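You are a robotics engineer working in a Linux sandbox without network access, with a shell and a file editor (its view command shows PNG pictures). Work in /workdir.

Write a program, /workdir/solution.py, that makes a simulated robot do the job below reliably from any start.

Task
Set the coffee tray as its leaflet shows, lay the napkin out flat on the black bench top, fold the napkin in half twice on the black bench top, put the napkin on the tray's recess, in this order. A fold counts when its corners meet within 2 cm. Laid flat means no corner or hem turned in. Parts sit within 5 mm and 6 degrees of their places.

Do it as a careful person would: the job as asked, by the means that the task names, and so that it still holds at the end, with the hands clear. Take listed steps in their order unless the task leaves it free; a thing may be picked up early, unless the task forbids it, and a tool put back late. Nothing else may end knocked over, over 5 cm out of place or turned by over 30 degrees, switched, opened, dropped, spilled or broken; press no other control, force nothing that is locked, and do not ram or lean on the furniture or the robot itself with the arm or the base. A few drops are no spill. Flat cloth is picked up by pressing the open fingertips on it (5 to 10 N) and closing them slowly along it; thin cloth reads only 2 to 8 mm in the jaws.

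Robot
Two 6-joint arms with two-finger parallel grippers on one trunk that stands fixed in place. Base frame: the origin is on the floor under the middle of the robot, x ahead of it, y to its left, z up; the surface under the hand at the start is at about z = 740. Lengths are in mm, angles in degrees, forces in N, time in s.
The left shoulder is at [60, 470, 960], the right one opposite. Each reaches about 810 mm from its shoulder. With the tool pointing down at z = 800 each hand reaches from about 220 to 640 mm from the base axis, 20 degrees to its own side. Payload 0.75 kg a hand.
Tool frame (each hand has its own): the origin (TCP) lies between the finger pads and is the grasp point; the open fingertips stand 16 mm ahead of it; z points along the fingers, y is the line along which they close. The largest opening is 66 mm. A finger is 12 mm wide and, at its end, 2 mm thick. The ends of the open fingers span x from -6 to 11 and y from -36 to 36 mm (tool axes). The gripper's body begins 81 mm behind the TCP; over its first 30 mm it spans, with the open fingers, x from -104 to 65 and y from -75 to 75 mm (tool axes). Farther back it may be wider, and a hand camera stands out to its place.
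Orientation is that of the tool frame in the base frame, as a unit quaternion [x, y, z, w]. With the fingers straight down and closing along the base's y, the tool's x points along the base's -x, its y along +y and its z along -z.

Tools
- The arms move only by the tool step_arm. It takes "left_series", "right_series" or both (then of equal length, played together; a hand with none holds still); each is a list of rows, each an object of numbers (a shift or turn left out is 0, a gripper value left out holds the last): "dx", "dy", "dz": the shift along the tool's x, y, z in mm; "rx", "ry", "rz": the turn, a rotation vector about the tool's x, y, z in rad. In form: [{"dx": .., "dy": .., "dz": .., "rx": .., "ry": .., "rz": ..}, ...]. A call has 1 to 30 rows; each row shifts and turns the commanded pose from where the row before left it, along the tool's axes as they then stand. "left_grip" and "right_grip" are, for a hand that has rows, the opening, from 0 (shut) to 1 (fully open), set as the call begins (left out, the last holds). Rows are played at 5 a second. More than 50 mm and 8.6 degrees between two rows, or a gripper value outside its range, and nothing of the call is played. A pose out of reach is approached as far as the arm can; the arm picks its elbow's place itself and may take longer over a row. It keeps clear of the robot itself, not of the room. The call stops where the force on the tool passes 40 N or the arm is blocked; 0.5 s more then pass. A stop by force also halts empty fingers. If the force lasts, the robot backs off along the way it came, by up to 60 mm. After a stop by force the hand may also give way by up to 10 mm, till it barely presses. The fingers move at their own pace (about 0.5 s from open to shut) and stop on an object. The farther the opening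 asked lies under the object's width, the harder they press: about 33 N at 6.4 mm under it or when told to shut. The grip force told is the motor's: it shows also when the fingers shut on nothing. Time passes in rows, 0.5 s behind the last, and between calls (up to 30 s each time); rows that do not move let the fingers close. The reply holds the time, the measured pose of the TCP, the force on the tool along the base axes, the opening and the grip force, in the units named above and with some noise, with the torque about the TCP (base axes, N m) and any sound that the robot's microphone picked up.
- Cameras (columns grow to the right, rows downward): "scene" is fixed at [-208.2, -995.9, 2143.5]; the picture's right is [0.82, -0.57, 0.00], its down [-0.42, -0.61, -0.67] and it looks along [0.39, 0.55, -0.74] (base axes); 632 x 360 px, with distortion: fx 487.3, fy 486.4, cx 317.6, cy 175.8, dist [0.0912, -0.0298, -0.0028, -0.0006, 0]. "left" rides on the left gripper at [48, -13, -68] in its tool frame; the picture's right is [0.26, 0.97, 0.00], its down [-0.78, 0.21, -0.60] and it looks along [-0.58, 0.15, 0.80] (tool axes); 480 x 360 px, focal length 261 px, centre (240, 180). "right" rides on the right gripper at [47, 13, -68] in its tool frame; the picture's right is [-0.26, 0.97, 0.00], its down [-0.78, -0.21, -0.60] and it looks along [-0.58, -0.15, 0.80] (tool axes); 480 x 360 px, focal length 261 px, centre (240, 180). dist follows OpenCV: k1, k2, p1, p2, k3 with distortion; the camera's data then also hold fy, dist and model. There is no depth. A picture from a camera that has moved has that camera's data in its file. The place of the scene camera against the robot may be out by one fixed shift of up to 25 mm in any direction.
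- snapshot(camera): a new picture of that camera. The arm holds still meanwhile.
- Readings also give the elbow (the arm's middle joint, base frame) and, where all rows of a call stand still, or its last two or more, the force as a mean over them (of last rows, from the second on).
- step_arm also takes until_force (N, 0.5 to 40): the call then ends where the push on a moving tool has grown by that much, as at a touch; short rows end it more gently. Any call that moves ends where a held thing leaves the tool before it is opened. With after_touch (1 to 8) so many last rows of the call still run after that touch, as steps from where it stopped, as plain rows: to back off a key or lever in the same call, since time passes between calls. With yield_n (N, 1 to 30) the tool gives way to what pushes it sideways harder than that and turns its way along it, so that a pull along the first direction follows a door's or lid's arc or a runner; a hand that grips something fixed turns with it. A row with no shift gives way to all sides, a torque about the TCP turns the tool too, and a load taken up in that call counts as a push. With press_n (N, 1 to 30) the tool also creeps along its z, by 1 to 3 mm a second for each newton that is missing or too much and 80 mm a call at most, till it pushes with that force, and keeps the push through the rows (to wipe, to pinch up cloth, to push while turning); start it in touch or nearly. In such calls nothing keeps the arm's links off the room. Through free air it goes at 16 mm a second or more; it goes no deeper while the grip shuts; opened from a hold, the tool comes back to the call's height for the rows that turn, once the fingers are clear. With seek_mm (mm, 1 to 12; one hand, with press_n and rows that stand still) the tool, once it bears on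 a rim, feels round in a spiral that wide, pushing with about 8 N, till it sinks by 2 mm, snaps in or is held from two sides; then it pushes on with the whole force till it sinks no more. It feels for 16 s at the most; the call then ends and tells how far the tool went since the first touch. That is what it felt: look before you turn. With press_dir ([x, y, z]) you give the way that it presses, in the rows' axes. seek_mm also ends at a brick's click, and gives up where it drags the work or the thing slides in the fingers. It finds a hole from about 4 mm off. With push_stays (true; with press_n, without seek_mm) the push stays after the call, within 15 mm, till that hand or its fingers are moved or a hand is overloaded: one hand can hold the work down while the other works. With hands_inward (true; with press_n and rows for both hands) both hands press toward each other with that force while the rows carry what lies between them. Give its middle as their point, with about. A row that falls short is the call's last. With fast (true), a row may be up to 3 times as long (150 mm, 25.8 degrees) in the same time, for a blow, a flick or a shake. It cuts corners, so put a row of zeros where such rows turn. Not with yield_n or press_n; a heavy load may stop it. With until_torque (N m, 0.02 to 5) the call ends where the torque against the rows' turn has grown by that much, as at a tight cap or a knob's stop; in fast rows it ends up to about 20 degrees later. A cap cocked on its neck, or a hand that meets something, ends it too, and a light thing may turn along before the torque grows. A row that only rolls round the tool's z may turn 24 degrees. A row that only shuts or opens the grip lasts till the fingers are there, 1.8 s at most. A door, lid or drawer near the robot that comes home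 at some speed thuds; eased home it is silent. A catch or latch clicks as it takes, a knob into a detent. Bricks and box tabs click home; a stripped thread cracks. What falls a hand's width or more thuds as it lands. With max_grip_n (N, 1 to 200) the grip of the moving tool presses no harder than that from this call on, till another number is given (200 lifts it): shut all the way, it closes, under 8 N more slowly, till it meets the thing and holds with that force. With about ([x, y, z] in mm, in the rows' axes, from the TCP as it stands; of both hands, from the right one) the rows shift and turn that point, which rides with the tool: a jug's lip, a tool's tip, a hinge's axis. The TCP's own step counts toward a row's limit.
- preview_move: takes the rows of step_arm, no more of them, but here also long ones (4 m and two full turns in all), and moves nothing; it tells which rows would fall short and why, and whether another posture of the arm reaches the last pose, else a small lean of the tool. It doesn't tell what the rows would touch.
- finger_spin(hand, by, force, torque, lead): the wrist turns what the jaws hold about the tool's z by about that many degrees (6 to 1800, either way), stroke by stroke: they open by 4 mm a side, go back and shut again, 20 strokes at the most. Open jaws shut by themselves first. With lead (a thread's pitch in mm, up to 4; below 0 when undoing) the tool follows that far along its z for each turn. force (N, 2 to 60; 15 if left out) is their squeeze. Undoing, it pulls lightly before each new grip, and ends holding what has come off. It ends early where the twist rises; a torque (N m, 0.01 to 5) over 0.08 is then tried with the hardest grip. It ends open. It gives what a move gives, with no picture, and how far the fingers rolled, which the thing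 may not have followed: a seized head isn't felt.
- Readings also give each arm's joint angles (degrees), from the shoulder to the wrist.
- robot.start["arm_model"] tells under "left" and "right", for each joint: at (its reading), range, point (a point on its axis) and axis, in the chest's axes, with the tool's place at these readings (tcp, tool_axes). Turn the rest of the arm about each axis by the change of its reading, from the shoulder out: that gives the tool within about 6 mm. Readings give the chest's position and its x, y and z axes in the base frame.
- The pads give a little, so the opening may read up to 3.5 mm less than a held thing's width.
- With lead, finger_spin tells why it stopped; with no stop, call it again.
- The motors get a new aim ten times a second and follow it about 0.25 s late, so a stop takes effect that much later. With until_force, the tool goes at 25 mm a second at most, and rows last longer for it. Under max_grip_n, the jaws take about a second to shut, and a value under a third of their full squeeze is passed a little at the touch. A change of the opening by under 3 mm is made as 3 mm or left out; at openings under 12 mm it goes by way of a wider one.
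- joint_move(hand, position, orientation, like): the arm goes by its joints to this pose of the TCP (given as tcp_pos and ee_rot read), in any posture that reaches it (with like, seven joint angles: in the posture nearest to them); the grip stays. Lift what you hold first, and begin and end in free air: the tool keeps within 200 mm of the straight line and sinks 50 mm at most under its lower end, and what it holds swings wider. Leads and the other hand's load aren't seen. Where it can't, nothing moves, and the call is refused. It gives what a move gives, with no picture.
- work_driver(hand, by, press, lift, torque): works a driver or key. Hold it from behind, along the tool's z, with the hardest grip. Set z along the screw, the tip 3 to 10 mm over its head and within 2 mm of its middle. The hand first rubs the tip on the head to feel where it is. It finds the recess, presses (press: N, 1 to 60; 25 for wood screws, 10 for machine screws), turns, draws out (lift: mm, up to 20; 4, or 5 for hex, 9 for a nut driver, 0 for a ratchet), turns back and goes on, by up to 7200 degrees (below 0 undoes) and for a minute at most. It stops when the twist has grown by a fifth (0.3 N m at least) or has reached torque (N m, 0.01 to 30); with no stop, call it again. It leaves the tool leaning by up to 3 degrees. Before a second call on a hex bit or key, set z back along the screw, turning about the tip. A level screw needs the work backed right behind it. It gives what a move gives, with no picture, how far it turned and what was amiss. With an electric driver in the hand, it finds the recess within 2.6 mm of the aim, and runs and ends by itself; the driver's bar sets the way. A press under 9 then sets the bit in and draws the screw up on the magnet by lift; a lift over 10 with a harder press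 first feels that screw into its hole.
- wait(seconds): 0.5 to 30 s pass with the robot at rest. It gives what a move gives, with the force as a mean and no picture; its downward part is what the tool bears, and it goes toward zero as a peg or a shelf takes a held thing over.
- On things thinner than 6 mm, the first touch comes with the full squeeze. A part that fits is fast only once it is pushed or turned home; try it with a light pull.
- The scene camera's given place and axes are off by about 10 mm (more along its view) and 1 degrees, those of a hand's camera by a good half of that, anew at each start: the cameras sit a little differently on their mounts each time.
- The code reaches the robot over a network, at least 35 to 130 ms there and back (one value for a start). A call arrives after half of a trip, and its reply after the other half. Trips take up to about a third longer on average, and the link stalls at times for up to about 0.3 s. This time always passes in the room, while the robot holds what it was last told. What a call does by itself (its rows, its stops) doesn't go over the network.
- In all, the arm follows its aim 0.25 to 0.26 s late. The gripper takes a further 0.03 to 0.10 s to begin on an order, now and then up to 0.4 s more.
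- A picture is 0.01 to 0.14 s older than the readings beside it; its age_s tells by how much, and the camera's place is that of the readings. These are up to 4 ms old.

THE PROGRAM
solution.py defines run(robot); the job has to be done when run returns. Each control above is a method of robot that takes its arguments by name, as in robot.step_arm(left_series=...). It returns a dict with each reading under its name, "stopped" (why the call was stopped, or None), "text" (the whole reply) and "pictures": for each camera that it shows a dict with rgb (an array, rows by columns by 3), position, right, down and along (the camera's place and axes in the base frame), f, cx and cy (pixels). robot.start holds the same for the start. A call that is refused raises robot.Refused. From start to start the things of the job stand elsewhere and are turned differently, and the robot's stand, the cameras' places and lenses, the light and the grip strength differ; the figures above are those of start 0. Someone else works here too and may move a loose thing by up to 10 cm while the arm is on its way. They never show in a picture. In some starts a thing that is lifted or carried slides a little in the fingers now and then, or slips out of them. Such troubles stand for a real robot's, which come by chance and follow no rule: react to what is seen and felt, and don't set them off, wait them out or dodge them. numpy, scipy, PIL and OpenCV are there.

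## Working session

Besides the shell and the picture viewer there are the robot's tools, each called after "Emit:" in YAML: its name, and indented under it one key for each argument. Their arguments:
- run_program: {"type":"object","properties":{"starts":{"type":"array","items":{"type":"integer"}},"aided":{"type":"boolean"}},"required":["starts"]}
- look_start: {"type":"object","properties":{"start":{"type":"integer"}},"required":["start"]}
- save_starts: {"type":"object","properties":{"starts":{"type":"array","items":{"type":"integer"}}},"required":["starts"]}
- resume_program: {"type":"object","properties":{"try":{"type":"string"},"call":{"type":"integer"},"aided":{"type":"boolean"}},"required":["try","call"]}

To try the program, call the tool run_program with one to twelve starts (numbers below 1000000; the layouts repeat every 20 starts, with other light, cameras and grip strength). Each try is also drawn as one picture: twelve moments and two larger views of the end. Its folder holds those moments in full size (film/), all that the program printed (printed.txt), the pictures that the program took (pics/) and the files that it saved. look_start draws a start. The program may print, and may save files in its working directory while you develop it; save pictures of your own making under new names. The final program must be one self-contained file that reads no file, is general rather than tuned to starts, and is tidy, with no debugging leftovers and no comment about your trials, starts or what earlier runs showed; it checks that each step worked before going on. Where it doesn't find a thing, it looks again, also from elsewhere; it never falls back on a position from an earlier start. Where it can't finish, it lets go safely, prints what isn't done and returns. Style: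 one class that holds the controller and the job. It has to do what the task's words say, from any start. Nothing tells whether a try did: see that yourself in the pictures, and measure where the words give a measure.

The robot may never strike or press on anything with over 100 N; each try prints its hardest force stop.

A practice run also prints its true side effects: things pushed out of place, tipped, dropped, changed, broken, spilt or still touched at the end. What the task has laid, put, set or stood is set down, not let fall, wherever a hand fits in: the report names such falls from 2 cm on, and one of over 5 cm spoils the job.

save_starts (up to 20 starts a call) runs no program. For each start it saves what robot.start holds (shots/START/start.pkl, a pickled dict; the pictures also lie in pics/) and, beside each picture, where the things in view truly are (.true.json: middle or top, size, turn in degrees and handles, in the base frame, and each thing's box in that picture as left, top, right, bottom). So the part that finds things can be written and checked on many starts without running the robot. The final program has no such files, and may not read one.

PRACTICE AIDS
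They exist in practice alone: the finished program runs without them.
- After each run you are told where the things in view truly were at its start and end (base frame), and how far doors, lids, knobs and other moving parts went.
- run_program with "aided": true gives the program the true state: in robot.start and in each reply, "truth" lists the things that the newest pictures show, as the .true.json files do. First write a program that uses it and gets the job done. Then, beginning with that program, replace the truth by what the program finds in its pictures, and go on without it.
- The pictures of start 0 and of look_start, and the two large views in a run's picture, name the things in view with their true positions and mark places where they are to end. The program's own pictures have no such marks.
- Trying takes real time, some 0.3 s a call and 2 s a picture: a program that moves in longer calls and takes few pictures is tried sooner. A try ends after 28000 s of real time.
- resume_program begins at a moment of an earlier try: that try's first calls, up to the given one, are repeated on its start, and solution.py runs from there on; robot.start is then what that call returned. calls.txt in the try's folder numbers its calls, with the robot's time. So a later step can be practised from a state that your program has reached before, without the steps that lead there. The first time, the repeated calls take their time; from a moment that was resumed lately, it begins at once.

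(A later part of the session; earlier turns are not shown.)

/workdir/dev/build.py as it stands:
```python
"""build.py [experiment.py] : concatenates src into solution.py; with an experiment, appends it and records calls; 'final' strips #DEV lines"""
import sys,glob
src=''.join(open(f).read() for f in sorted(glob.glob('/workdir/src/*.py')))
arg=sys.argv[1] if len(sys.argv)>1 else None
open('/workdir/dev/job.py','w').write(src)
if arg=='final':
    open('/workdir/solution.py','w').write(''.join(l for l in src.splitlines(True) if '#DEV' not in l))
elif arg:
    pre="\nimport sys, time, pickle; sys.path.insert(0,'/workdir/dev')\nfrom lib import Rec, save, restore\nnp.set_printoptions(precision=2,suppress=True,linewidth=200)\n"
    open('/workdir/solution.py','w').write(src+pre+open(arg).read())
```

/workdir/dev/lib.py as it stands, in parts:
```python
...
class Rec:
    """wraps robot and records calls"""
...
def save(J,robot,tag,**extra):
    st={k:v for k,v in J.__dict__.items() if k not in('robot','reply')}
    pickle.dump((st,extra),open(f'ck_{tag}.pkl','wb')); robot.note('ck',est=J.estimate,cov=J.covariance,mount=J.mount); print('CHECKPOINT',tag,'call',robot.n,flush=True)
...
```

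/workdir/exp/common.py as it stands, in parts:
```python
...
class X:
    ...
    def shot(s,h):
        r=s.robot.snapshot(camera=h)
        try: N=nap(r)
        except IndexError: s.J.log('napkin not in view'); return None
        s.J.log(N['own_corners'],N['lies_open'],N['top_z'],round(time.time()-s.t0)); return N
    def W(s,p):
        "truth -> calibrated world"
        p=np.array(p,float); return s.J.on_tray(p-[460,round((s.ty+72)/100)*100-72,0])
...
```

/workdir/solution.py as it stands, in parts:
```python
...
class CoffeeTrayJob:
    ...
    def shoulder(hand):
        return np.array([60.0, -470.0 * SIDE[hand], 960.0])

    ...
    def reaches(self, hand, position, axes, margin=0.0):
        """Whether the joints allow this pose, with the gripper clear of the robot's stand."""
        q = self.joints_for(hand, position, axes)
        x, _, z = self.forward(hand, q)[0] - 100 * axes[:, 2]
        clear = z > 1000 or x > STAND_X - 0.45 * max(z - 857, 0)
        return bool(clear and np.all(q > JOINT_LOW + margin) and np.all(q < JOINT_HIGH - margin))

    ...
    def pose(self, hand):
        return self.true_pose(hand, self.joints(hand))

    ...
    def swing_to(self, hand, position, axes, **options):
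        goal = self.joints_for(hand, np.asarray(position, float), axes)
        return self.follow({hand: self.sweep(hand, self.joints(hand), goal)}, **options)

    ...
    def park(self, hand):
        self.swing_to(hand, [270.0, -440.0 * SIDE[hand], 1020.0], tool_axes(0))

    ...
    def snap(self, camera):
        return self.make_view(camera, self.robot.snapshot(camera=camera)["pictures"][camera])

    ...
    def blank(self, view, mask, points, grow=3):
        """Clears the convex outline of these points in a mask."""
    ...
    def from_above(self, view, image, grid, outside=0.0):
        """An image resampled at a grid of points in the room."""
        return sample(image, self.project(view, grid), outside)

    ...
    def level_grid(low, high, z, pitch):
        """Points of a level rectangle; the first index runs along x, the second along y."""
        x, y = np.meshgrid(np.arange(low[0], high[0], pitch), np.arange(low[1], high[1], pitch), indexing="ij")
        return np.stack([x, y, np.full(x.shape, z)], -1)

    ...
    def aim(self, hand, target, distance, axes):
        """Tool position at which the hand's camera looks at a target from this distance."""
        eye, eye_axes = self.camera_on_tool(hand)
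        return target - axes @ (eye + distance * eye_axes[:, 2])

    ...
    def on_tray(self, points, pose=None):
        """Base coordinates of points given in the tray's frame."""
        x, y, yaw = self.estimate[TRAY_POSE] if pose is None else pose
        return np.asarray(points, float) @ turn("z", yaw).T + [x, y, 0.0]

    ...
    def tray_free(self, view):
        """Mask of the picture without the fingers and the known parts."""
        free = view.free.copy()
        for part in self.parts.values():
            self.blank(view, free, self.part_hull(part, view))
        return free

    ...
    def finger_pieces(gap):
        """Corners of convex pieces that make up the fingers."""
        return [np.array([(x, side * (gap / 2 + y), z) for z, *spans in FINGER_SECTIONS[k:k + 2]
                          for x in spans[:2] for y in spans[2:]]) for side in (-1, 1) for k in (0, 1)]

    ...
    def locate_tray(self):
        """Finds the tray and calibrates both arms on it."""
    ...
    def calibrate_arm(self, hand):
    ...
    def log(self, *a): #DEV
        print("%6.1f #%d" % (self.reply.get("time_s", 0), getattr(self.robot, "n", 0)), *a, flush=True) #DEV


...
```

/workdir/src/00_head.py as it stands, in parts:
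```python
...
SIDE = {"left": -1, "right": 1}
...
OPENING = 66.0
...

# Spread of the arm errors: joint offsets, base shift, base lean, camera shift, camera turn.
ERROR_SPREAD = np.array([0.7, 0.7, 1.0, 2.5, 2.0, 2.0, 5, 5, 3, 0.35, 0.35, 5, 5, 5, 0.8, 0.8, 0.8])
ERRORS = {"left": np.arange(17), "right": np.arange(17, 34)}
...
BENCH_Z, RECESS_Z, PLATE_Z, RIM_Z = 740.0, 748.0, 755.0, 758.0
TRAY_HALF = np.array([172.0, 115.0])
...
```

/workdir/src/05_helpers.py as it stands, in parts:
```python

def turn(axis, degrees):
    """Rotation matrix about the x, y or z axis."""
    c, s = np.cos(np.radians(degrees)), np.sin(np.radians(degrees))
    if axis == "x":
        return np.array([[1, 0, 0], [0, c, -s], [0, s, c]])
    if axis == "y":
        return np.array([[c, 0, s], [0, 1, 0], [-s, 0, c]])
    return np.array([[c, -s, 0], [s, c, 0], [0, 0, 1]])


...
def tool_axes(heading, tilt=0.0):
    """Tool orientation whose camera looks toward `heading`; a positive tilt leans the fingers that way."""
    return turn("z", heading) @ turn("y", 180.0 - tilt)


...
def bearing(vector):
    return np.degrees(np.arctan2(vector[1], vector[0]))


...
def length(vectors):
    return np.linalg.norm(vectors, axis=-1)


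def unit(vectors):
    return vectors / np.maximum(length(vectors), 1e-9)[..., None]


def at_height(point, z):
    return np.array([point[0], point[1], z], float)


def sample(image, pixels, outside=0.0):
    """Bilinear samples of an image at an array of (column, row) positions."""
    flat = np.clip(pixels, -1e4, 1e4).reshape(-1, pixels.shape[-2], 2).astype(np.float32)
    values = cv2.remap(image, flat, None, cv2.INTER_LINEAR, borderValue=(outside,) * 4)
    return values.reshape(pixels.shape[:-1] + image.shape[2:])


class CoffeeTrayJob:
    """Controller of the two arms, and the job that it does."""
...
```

View /tmp/m.png

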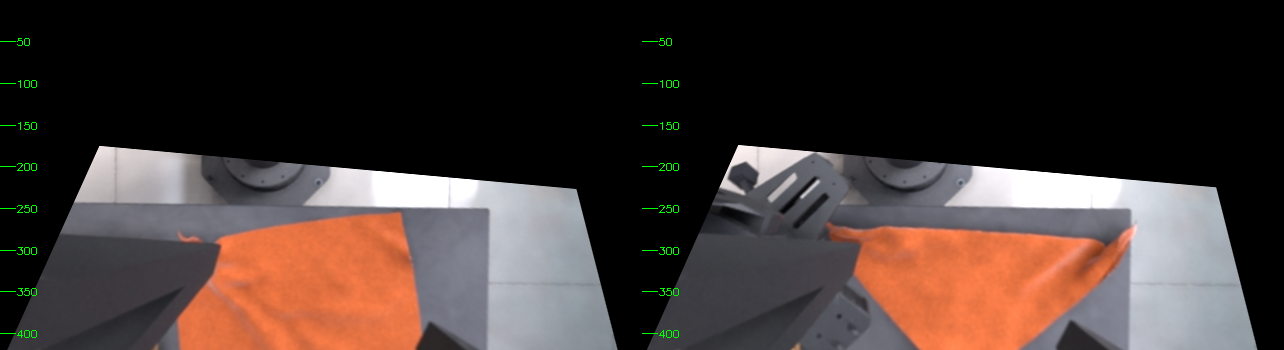

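```bash
cd /workdir
python3 - <<'E'
import re
p='/workdir/src/00_head.py'; s=open(p).read()
s=s.replace('''
# Spread of the arm''','''BODY_BOXES = (((-23, -76, -99), (21, 76, -75)), ((15, -26, -96), (68, 26, -66)), ((-118, -23, -138), (-20, 23, -95)),
              ((-40, -32, -230), (32, 32, -95)))

# Spread of the arm''')
s=s.replace('''

def turn(''','''
# The napkin, and the free part of the bench top in the tray's frame (near right and far left corner).
NAPKIN = 290.0
BENCH_FREE = np.array([[-205.0, 117.0], [222.0, 500.0]])


def turn(''',1)
open(p,'w').write(s)
p='/workdir/src/05_helpers.py'; s=open(p).read()
s=s.replace('''def sample(''','''def box_corners(low, high):
    return np.array(np.meshgrid(*zip(low, high)), float).reshape(3, -1).T


def sample(''')
open(p,'w').write(s)
E
cat > src/50_napkin.py <<'E'

    # ---------------------------------------------------------------- seeing the napkin

    def on_bench(self, u, v, height=0.0):
        """A point over the bench, counted from the near right corner of its free part."""
        return self.on_tray([BENCH_FREE[0, 0] + u, BENCH_FREE[0, 1] + v, BENCH_Z + height])

    def napkin_view(self, hand):
        """A picture whose mask leaves out the other hand and all that stands on the tray."""
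        view = self.snap(hand)
        view.free = self.tray_free(view)
        other = next(name for name in SIDE if name != hand)
        position, axes = self.pose(other)
        for piece in self.finger_pieces(self.gap[other]) + [box_corners(*box) for box in BODY_BOXES]:
            self.blank(view, view.free, position + piece @ axes.T)
        return view

    def napkin_outline(self, views, pitch=1.0):
        """Where the napkin covers the bench: its outline, running anticlockwise, and which of it is in sight."""
        grid = self.on_tray(self.level_grid(BENCH_FREE[0] - 40, BENCH_FREE[1] + [0, 40], BENCH_Z + 1, pitch))
        orange = np.full(grid.shape[:2], np.inf)
        for view in views:
            free = view.free.copy()
            self.blank(view, free, self.on_tray(box_corners([*-TRAY_HALF, BENCH_Z], [*TRAY_HALF, RIM_Z])))
            seen = self.from_above(view, free, grid) > 0.99
            tint = self.from_above(view, np.log((view.rgb[..., 0] + 8) / (view.rgb[..., 1] + 8)), grid)
            if seen.any():
                bench = np.clip(np.percentile(tint[seen], 15) + 0.02, -0.15, 0.1)
                orange = np.where(seen, np.minimum(orange, tint - bench), orange)
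        seen = np.isfinite(orange)
        cloth = ndimage.binary_opening(seen & (orange > 0.22), iterations=1)
        contours = cv2.findContours(cloth.astype(np.uint8), cv2.RETR_EXTERNAL, cv2.CHAIN_APPROX_NONE)[0]
        contour = max(contours, key=cv2.contourArea, default=None)
        self.picture = np.dstack([cloth, seen, np.clip(np.where(seen, orange, 0), 0, 1)]) * 255.0, grid #DEV
        if contour is None or cv2.contourArea(contour) * pitch ** 2 < 300:
            return None
        columns, rows = contour[:, 0].T
        points = ndimage.gaussian_filter1d(grid[rows, columns], 1.5, axis=0, mode="wrap")
        sighted = ndimage.binary_erosion(seen, iterations=3)[rows, columns]
        run = np.r_[0.0, np.cumsum(length(np.roll(points, -1, 0) - points))]
        even = np.arange(0, run[-1], 1.0)
        points = np.stack([np.interp(even, run[:-1], column) for column in points.T], 1)
        sighted = np.interp(even, run[:-1], sighted) > 0.99
        area = np.cross(points, np.roll(points, -1, 0))[:, 2].sum() / 2
        order = slice(None, None, 1 if area > 0 else -1)
        return Record(points=points[order], sighted=sighted[order], area=abs(area))

    @staticmethod
    def napkin_corners(outline, reach=45):
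        """The outline's corners, each with its tip, angle, inward direction and the straight runs beside it."""
        points, count = outline.points, len(outline.points)
        before, after = (unit(np.roll(points, k, 0) - points) for k in (20, -20))
        bend = np.degrees(np.arctan2(np.cross(after, before)[:, 2], np.sum(before * after, 1))) % 360
        corners = []
        for index in np.flatnonzero((bend == ndimage.minimum_filter1d(bend, 31, mode="wrap")) & (bend < 140)):
            if not outline.sighted[(index + np.arange(-25, 26)) % count].all():
                continue
            sides, runs = [], []
            for way in (1, -1):
                side = points[(index + way * np.arange(5, min(300, count // 2))) % count]
                near = side[:reach - 5]
                along = np.linalg.svd(near - near.mean(0), full_matrices=False)[2][0]
                along *= np.sign(along @ (near[-1] - near[0]))
                astray = length(np.cross(side - near.mean(0), along)) > 2.5 + 0.08 * np.arange(len(side))
                sides.append((near.mean(0), along))
                runs.append(5 + (astray.argmax() if astray.any() else len(side)))
            (a, along_a), (b, along_b) = sides
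            angle = np.degrees(np.arccos(np.clip(along_a @ along_b, -1, 1)))
            meet = a + along_a * np.cross(b - a, along_b)[2] / max(np.cross(along_a, along_b)[2], 0.1)
            tip = meet if length(meet - points[index]) < 6 else points[index]
            corners.append(Record(tip=at_height(tip, BENCH_Z), angle=angle, inward=unit(along_a + along_b), runs=runs,
                                  sides=(along_a, along_b), blunt=length(meet - points[index]), index=index))
        return corners

    def look_down(self, hand, target, distance, heading=None):
        """Takes a picture of a place on the bench from as steeply above it as the arm allows."""
        heading = bearing(target - self.shoulder(hand)) if heading is None else heading
        for tilt in range(-24, 61, 4):
            axes = tool_axes(heading, tilt)
            position = self.aim(hand, target, distance, axes)
            if self.reaches(hand, position, axes, 4):
                break
        self.swing_to(hand, position, axes, gap=OPENING)
        self.heading[hand] = heading
        return self.napkin_view(hand)
E
cat > exp/flat0.py <<'E'
exec(open('/workdir/exp/common.py').read())
def run(robot):
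    robot=Rec(robot); J=CoffeeTrayJob(robot); J.log=lambda *a:None
    J.locate_tray()
    for h in SIDE: J.calibrate_arm(h); J.park(h)
    del J.log
    save(J,robot,'cal'); x=X(J,robot)
    c=J.on_bench(200,190)
    V=[J.look_down('left',c,430,hd) for hd in (-40,30)]
    o=J.napkin_outline(V); cv2.imwrite('map0.png',J.picture[0])
    N=x.shot('left'); print(x.W(N['own_corners'])[:,:2].round().tolist())
    for k in J.napkin_corners(o): print(k.tip[:2].round(),round(k.angle),round(bearing(k.inward)),k.runs,round(k.blunt))
    k=min(J.napkin_corners(o),key=lambda k:length(k.tip-x.W(N['own_corners'][0])))
    v=J.look_down('left',k.tip+40*k.inward,200,0)
E
python3 dev/build.py exp/flat0.py; python3 -m py_compile solution.py
```

```text
(no output)
```

Emit:
run_program:
  starts: [0,2,4,7,13,9]
  aided: true

```text
start 0: the program crashed; ended at 57 s after 30 calls; force stops 0; side effects: none; picture: runs/021_start0/film.png
truly, at the start (base frame, mm): small water glass middle [610.0, -238.0, 776.0], turned -57.0 degrees; brass candle dish middle [503.0, -238.0, 746.0], turned -80.0 degrees; mini pumpkin middle [724.0, -266.0, 763.0], turned -94.0 degrees; red sugar pot middle [415.0, -242.0, 759.0], turned -90.0 degrees; little cream jug middle [333.0, -235.0, 766.0], turned -163.0 degrees; little saucer middle [381.0, -321.0, 748.0], turned -96.0 degrees; green coffee cup middle [298.0, -318.0, 765.0], turned -84.0 degrees; wooden sugar lid middle [482.0, -319.0, 753.0], turned -84.0 degrees; night light candle middle [590.0, -313.0, 751.0], turned -112.0 degrees; napkin middle [500.0, 206.0, 757.0], its own corners [[496.0, 313.0, 742.0], [491.0, 222.0, 740.0], [450.0, 119.0, 741.0], [461.0, 116.0, 743.0]], 21% lying open; black bench top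 top [545.0, 33.0, 740.0], turned 90.0 degrees; tray's recess top [391.0, -72.0, 748.0], turned -90.0 degrees; oak coffee tray middle [460.0, -72.0, 749.0], turned -90.0 degrees; raffia spool middle [395.0, -435.0, 754.0], turned -90.0 degrees; pin frog middle [315.0, -435.0, 750.0], turned -90.0 degrees; stem tape middle [475.0, -435.0, 749.0], turned -90.0 degrees
truly, at the end (base frame, mm): small water glass middle [610.0, -238.0, 776.0], turned -57.0 degrees; brass candle dish middle [503.0, -238.0, 746.0], turned -80.0 degrees; mini pumpkin middle [724.0, -266.0, 763.0], turned -94.0 degrees; red sugar pot middle [415.0, -242.0, 759.0], turned -90.0 degrees; little cream jug middle [333.0, -235.0, 766.0], turned -163.0 degrees; little saucer middle [381.0, -321.0, 748.0], turned -96.0 degrees; green coffee cup middle [298.0, -318.0, 765.0], turned -84.0 degrees; wooden sugar lid middle [482.0, -319.0, 753.0], turned -84.0 degrees; night light candle middle [590.0, -313.0, 751.0], turned -112.0 degrees; napkin middle [500.0, 206.0, 757.0], its own corners [[496.0, 313.0, 742.0], [491.0, 222.0, 740.0], [450.0, 119.0, 741.0], [461.0, 116.0, 743.0]], 21% lying open; black bench top top [545.0, 33.0, 740.0], turned 90.0 degrees; tray's recess top [391.0, -72.0, 748.0], turned -90.0 degrees; pin frog middle [315.0, -435.0, 750.0], turned -90.0 degrees; raffia spool middle [395.0, -435.0, 754.0], turned -90.0 degrees; brown box right front ear middle [317.0, -592.0, 741.0], turned to -0.0 degrees (shut 90.0, open 0.0); brown box inner wall middle [430.0, -532.0, 741.0], turned to -0.0 degrees (shut 90.0, open 0.0)
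truly, parts that move: brown box right front ear turns from 90 (shut) to 0 (open) degrees: -0 at the start, -0 to -0 on the way, -0 at the end; brown box inner wall turns from 90 (shut) to 0 (open) degrees: -0 at the start, -0 to -0 on the way, -0 at the end
CHECKPOINT cal call 30
Traceback (most recent call last):
  File "solution.py", line 818, in run
    c=J.on_bench(200,190)
  File "solution.py", line 655, in on_bench
    return self.on_tray([BENCH_FREE[0, 0] + u, BENCH_FREE[0, 1] + v, BENCH_Z + height])
                         ^^^^^^^^^^
NameError: name 'BENCH_FREE' is not defined

start 2: the program crashed; ended at 49 s after 28 calls; force stops 0; side effects: none; picture: runs/021_start2/film.png
truly, at the start (base frame, mm): small water glass middle [723.0, -265.0, 776.0], turned 140.0 degrees; brass candle dish middle [681.0, -425.0, 746.0], turned 75.0 degrees; mini pumpkin middle [696.0, -350.0, 763.0], turned 99.0 degrees; red sugar pot middle [354.0, -461.0, 759.0], turned -77.0 degrees; little cream jug middle [536.0, -343.0, 766.0], turned 96.0 degrees; little saucer middle [430.0, -359.0, 748.0], turned 71.0 degrees; green coffee cup middle [300.0, -361.0, 765.0], turned -79.0 degrees; wooden sugar lid middle [494.0, -455.0, 753.0], turned -147.0 degrees; night light candle middle [602.0, -407.0, 751.0], turned 108.0 degrees; napkin middle [416.0, 140.0, 760.0], its own corners [[466.0, 237.0, 741.0], [413.0, 145.0, 741.0], [336.0, 71.0, 741.0], [308.0, 143.0, 741.0]], 22% lying open; black bench top top [545.0, -67.0, 740.0], turned 90.0 degrees; tray's recess top [391.0, -172.0, 748.0], turned -90.0 degrees; oak coffee tray middle [460.0, -172.0, 749.0], turned -90.0 degrees; pin frog middle [315.0, -535.0, 750.0], turned -90.0 degrees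; raffia spool middle [395.0, -535.0, 754.0], turned -90.0 degrees; stem tape middle [475.0, -535.0, 749.0], turned -90.0 degrees
truly, at the end (base frame, mm): small water glass middle [723.0, -265.0, 776.0], turned 140.0 degrees; brass candle dish middle [681.0, -425.0, 746.0], turned 75.0 degrees; mini pumpkin middle [696.0, -350.0, 763.0], turned 99.0 degrees; red sugar pot middle [354.0, -461.0, 759.0], turned -77.0 degrees; little cream jug middle [536.0, -343.0, 766.0], turned 96.0 degrees; little saucer middle [430.0, -359.0, 748.0], turned 71.0 degrees; green coffee cup middle [300.0, -361.0, 765.0], turned -79.0 degrees; wooden sugar lid middle [494.0, -455.0, 753.0], turned -147.0 degrees; night light candle middle [602.0, -407.0, 751.0], turned 108.0 degrees; napkin middle [416.0, 140.0, 760.0], its own corners [[466.0, 237.0, 741.0], [413.0, 145.0, 741.0], [336.0, 71.0, 741.0], [308.0, 143.0, 741.0]], 22% lying open; black bench top top [545.0, -67.0, 740.0], turned 90.0 degrees; tray's recess top [391.0, -172.0, 748.0], turned -90.0 degrees; pin frog middle [315.0, -535.0, 750.0], turned -90.0 degrees; raffia spool middle [395.0, -535.0, 754.0], turned -90.0 degrees; stem tape middle [475.0, -535.0, 749.0], turned -90.0 degrees; brown box inner wall middle [430.0, -632.0, 741.0], turned to -0.0 degrees (shut 90.0, open 0.0)
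truly, parts that move: brown box inner wall turns from 90 (shut) to 0 (open) degrees: -0 at the start, -0 to -0 on the way, -0 at the end
CHECKPOINT cal call 28
Traceback (most recent call last):
  File "solution.py", line 818, in run
    c=J.on_bench(200,190)
  File "solution.py", line 655, in on_bench
    return self.on_tray([BENCH_FREE[0, 0] + u, BENCH_FREE[0, 1] + v, BENCH_Z + height])
                         ^^^^^^^^^^
NameError: name 'BENCH_FREE' is not defined

start 4: the program crashed; ended at 62 s after 33 calls; force stops 0; side effects: none; picture: runs/021_start4/film.png
truly, at the start (base frame, mm): small water glass middle [683.0, -231.0, 776.0], turned 0.0 degrees; brass candle dish middle [420.0, -241.0, 746.0], turned -72.0 degrees; mini pumpkin middle [682.0, -311.0, 763.0], turned -70.0 degrees; red sugar pot middle [596.0, -243.0, 759.0], turned 176.0 degrees; little cream jug middle [295.0, -237.0, 766.0], turned -77.0 degrees; little saucer middle [389.0, -357.0, 748.0], turned -179.0 degrees; green coffee cup middle [300.0, -314.0, 765.0], turned -94.0 degrees; wooden sugar lid middle [507.0, -251.0, 753.0], turned -83.0 degrees; night light candle middle [527.0, -328.0, 751.0], turned -95.0 degrees; napkin middle [486.0, 178.0, 761.0], its own corners [[517.0, 292.0, 745.0], [486.0, 199.0, 741.0], [412.0, 49.0, 741.0], [525.0, 215.0, 771.0]], 26% lying open; black bench top top [545.0, 33.0, 740.0], turned 90.0 degrees; tray's recess top [391.0, -72.0, 748.0], turned -90.0 degrees; oak coffee tray middle [460.0, -72.0, 749.0], turned -90.0 degrees; raffia spool middle [395.0, -435.0, 754.0], turned -90.0 degrees; pin frog middle [315.0, -435.0, 750.0], turned -90.0 degrees; stem tape middle [475.0, -435.0, 749.0], turned -90.0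 degrees
truly, at the end (base frame, mm): small water glass middle [683.0, -231.0, 776.0], turned 0.0 degrees; brass candle dish middle [420.0, -241.0, 746.0], turned -72.0 degrees; mini pumpkin middle [682.0, -311.0, 763.0], turned -70.0 degrees; red sugar pot middle [596.0, -243.0, 759.0], turned 176.0 degrees; little cream jug middle [295.0, -237.0, 766.0], turned -77.0 degrees; little saucer middle [389.0, -357.0, 748.0], turned -179.0 degrees; green coffee cup middle [300.0, -314.0, 765.0], turned -94.0 degrees; wooden sugar lid middle [507.0, -251.0, 753.0], turned -83.0 degrees; night light candle middle [527.0, -328.0, 751.0], turned -95.0 degrees; napkin middle [486.0, 178.0, 761.0], its own corners [[517.0, 292.0, 745.0], [486.0, 199.0, 741.0], [412.0, 49.0, 741.0], [525.0, 215.0, 771.0]], 26% lying open; black bench top top [545.0, 33.0, 740.0], turned 90.0 degrees; tray's recess top [391.0, -72.0, 748.0], turned -90.0 degrees; pin frog middle [315.0, -435.0, 750.0], turned -90.0 degrees; raffia spool middle [395.0, -435.0, 754.0], turned -90.0 degrees; brown box right front ear middle [317.0, -592.0, 741.0], turned to -0.0 degrees (shut 90.0, open 0.0); brown box inner wall middle [430.0, -532.0, 741.0], turned to -0.0 degrees (shut 90.0, open 0.0)
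truly, parts that move: brown box right front ear turns from 90 (shut) to 0 (open) degrees: -0 at the start, -0 to -0 on the way, -0 at the end; brown box inner wall turns from 90 (shut) to 0 (open) degrees: -0 at the start, -0 to -0 on the way, -0 at the end
CHECKPOINT cal call 33
Traceback (most recent call last):
  File "solution.py", line 818, in run
    c=J.on_bench(200,190)
  File "solution.py", line 655, in on_bench
    return self.on_tray([BENCH_FREE[0, 0] + u, BENCH_FREE[0, 1] + v, BENCH_Z + height])
                         ^^^^^^^^^^
NameError: name 'BENCH_FREE' is not defined

start 7: the program crashed; ended at 36 s after 21 calls; force stops 0; side effects: none; picture: runs/021_start7/film.png
truly, at the start (base frame, mm): small water glass middle [581.0, -346.0, 776.0], turned -99.0 degrees; brass candle dish middle [508.0, -340.0, 746.0], turned -91.0 degrees; mini pumpkin middle [552.0, -435.0, 763.0], turned -37.0 degrees; red sugar pot middle [428.0, -341.0, 759.0], turned -105.0 degrees; little cream jug middle [346.0, -338.0, 766.0], turned 2.0 degrees; little saucer middle [395.0, -426.0, 748.0], turned -90.0 degrees; green coffee cup middle [302.0, -416.0, 765.0], turned -82.0 degrees; wooden sugar lid middle [465.0, -420.0, 753.0], turned -90.0 degrees; night light candle middle [730.0, -271.0, 751.0], turned -150.0 degrees; napkin middle [502.0, 84.0, 755.0], its own corners [[531.0, 180.0, 741.0], [486.0, 103.0, 740.0], [418.0, 3.0, 741.0], [510.0, 64.0, 776.0]], 23% lying open; black bench top top [545.0, -67.0, 740.0], turned 90.0 degrees; tray's recess top [391.0, -172.0, 748.0], turned -90.0 degrees; stem tape middle [475.0, -535.0, 749.0], turned -90.0 degrees; raffia spool middle [395.0, -535.0, 754.0], turned -90.0 degrees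; votive middle [555.0, -530.0, 753.0], turned -90.0 degrees; oak coffee tray middle [460.0, -172.0, 749.0], turned -90.0 degrees
truly, at the end (base frame, mm): small water glass middle [581.0, -346.0, 776.0], turned -99.0 degrees; brass candle dish middle [508.0, -340.0, 746.0], turned -91.0 degrees; mini pumpkin middle [552.0, -435.0, 763.0], turned -37.0 degrees; red sugar pot middle [428.0, -341.0, 759.0], turned -105.0 degrees; little cream jug middle [346.0, -338.0, 766.0], turned 2.0 degrees; little saucer middle [395.0, -426.0, 748.0], turned -90.0 degrees; green coffee cup middle [302.0, -416.0, 765.0], turned -82.0 degrees; wooden sugar lid middle [465.0, -420.0, 753.0], turned -90.0 degrees; night light candle middle [730.0, -271.0, 751.0], turned -150.0 degrees; napkin middle [502.0, 84.0, 755.0], its own corners [[531.0, 180.0, 741.0], [486.0, 103.0, 740.0], [418.0, 3.0, 741.0], [510.0, 64.0, 776.0]], 23% lying open; black bench top top [545.0, -67.0, 740.0], turned 90.0 degrees; tray's recess top [391.0, -172.0, 748.0], turned -90.0 degrees; pin frog middle [315.0, -535.0, 750.0], turned -90.0 degrees; raffia spool middle [395.0, -535.0, 754.0], turned -90.0 degrees; stem tape middle [475.0, -535.0, 749.0], turned -90.0 degrees; brown box inner wall middle [430.0, -632.0, 741.0], turned to -0.0 degrees (shut 90.0, open 0.0)
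truly, parts that move: brown box inner wall turns from 90 (shut) to 0 (open) degrees: -0 at the start, -0 to -0 on the way, -0 at the end
CHECKPOINT cal call 21
Traceback (most recent call last):
  File "solution.py", line 818, in run
    c=J.on_bench(200,190)
  File "solution.py", line 655, in on_bench
    return self.on_tray([BENCH_FREE[0, 0] + u, BENCH_FREE[0, 1] + v, BENCH_Z + height])
                         ^^^^^^^^^^
NameError: name 'BENCH_FREE' is not defined

start 13: the program crashed; ended at 44 s after 25 calls; force stops 0; side effects: none; picture: runs/021_start13/film.png
truly, at the start (base frame, mm): small water glass middle [597.0, -153.0, 776.0], turned -92.0 degrees; brass candle dish middle [509.0, -164.0, 746.0], turned -83.0 degrees; mini pumpkin middle [604.0, -225.0, 763.0], turned -86.0 degrees; red sugar pot middle [414.0, -143.0, 759.0], turned -74.0 degrees; little cream jug middle [334.0, -129.0, 766.0], turned 69.0 degrees; little saucer middle [387.0, -220.0, 748.0], turned -90.0 degrees; green coffee cup middle [300.0, -226.0, 765.0], turned 106.0 degrees; wooden sugar lid middle [471.0, -234.0, 753.0], turned 0.0 degrees; night light candle middle [682.0, -209.0, 751.0], turned 21.0 degrees; napkin middle [478.0, 300.0, 755.0], its own corners [[500.0, 413.0, 741.0], [460.0, 335.0, 741.0], [339.0, 251.0, 741.0], [481.0, 225.0, 745.0]], 26% lying open; black bench top top [545.0, 133.0, 740.0], turned 90.0 degrees; tray's recess top [391.0, 28.0, 748.0], turned -90.0 degrees; oak coffee tray middle [460.0, 28.0, 749.0], turned -90.0 degrees; pin frog middle [315.0, -335.0, 750.0], turned -90.0 degrees; raffia spool middle [395.0, -335.0, 754.0], turned -90.0 degrees; stem tape middle [475.0, -335.0, 749.0], turned -90.0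 degrees
truly, at the end (base frame, mm): small water glass middle [597.0, -153.0, 776.0], turned -92.0 degrees; brass candle dish middle [509.0, -164.0, 746.0], turned -83.0 degrees; mini pumpkin middle [604.0, -225.0, 763.0], turned -86.0 degrees; red sugar pot middle [414.0, -143.0, 759.0], turned -74.0 degrees; little cream jug middle [334.0, -129.0, 766.0], turned 69.0 degrees; little saucer middle [387.0, -220.0, 748.0], turned -90.0 degrees; green coffee cup middle [300.0, -226.0, 765.0], turned 106.0 degrees; wooden sugar lid middle [471.0, -234.0, 753.0], turned 0.0 degrees; night light candle middle [682.0, -209.0, 751.0], turned 21.0 degrees; napkin middle [478.0, 300.0, 755.0], its own corners [[500.0, 413.0, 741.0], [460.0, 335.0, 741.0], [339.0, 251.0, 741.0], [481.0, 225.0, 745.0]], 26% lying open; black bench top top [545.0, 133.0, 740.0], turned 90.0 degrees; tray's recess top [391.0, 28.0, 748.0], turned -90.0 degrees; brown box right front ear middle [317.0, -492.0, 741.0], turned to -0.0 degrees (shut 90.0, open 0.0); pin frog middle [315.0, -335.0, 750.0], turned -90.0 degrees; raffia spool middle [395.0, -335.0, 754.0], turned -90.0 degrees; brown box inner wall middle [430.0, -432.0, 741.0], turned to -0.0 degrees (shut 90.0, open 0.0)
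truly, parts that move: brown box right front ear turns from 90 (shut) to 0 (open) degrees: -0 at the start, -0 to -0 on the way, -0 at the end; brown box inner wall turns from 90 (shut) to 0 (open) degrees: -0 at the start, -0 to -0 on the way, -0 at the end
CHECKPOINT cal call 25
Traceback (most recent call last):
  File "solution.py", line 818, in run
    c=J.on_bench(200,190)
  File "solution.py", line 655, in on_bench
    return self.on_tray([BENCH_FREE[0, 0] + u, BENCH_FREE[0, 1] + v, BENCH_Z + height])
                         ^^^^^^^^^^
NameError: name 'BENCH_FREE' is not defined

start 9: the program crashed; ended at 49 s after 27 calls; force stops 0; side effects: none; picture: runs/021_start9/film.png
truly, at the start (base frame, mm): small water glass middle [655.0, -232.0, 776.0], turned 85.0 degrees; brass candle dish middle [545.0, -262.0, 746.0], turned -76.0 degrees; mini pumpkin middle [637.0, -310.0, 763.0], turned 86.0 degrees; red sugar pot middle [436.0, -243.0, 759.0], turned -80.0 degrees; little cream jug middle [318.0, -225.0, 766.0], turned 0.0 degrees; little saucer middle [377.0, -318.0, 748.0], turned -89.0 degrees; green coffee cup middle [287.0, -314.0, 765.0], turned 41.0 degrees; wooden sugar lid middle [466.0, -325.0, 753.0], turned -92.0 degrees; night light candle middle [563.0, -327.0, 751.0], turned 88.0 degrees; napkin middle [432.0, 214.0, 758.0], its own corners [[474.0, 328.0, 741.0], [439.0, 239.0, 741.0], [337.0, 124.0, 741.0], [447.0, 203.0, 775.0]], 22% lying open; black bench top top [545.0, 33.0, 740.0], turned 90.0 degrees; tray's recess top [391.0, -72.0, 748.0], turned -90.0 degrees; oak coffee tray middle [460.0, -72.0, 749.0], turned -90.0 degrees; raffia spool middle [395.0, -435.0, 754.0], turned -90.0 degrees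; pin frog middle [315.0, -435.0, 750.0], turned -90.0 degrees; stem tape middle [475.0, -435.0, 749.0], turned -90.0 degrees
truly, at the end (base frame, mm): small water glass middle [655.0, -232.0, 776.0], turned 85.0 degrees; brass candle dish middle [545.0, -262.0, 746.0], turned -76.0 degrees; mini pumpkin middle [637.0, -310.0, 763.0], turned 86.0 degrees; red sugar pot middle [436.0, -243.0, 759.0], turned -80.0 degrees; little cream jug middle [318.0, -225.0, 766.0], turned 0.0 degrees; little saucer middle [377.0, -318.0, 748.0], turned -89.0 degrees; green coffee cup middle [287.0, -314.0, 765.0], turned 41.0 degrees; wooden sugar lid middle [466.0, -325.0, 753.0], turned -92.0 degrees; night light candle middle [563.0, -327.0, 751.0], turned 88.0 degrees; napkin middle [432.0, 214.0, 758.0], its own corners [[474.0, 328.0, 741.0], [439.0, 239.0, 741.0], [337.0, 124.0, 741.0], [447.0, 203.0, 775.0]], 22% lying open; black bench top top [545.0, 33.0, 740.0], turned 90.0 degrees; tray's recess top [391.0, -72.0, 748.0], turned -90.0 degrees; pin frog middle [315.0, -435.0, 750.0], turned -90.0 degrees; raffia spool middle [395.0, -435.0, 754.0], turned -90.0 degrees; brown box right front ear middle [317.0, -592.0, 741.0], turned to -0.0 degrees (shut 90.0, open 0.0); brown box inner wall middle [430.0, -532.0, 741.0], turned to -0.0 degrees (shut 90.0, open 0.0)
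truly, parts that move: brown box inner wall turns from 90 (shut) to 0 (open) degrees: -0 at the start, -0 to -0 on the way, -0 at the end; brown box right front ear turns from 90 (shut) to 0 (open) degrees: -0 at the start, -0 to -0 on the way, -0 at the end; brown box front wall turns from 90 (shut) to 0 (open) degrees: -0 at the start, -0 to -0 on the way, -0 at the end; brown box right side turns from 90 (shut) to 0 (open) degrees: -0 at the start, -0 to -0 on the way, -0 at the end
CHECKPOINT cal call 27
Traceback (most recent call last):
  File "solution.py", line 818, in run
    c=J.on_bench(200,190)
  File "solution.py", line 655, in on_bench
    return self.on_tray([BENCH_FREE[0, 0] + u, BENCH_FREE[0, 1] + v, BENCH_Z + height])
                         ^^^^^^^^^^
NameError: name 'BENCH_FREE' is not defined
```

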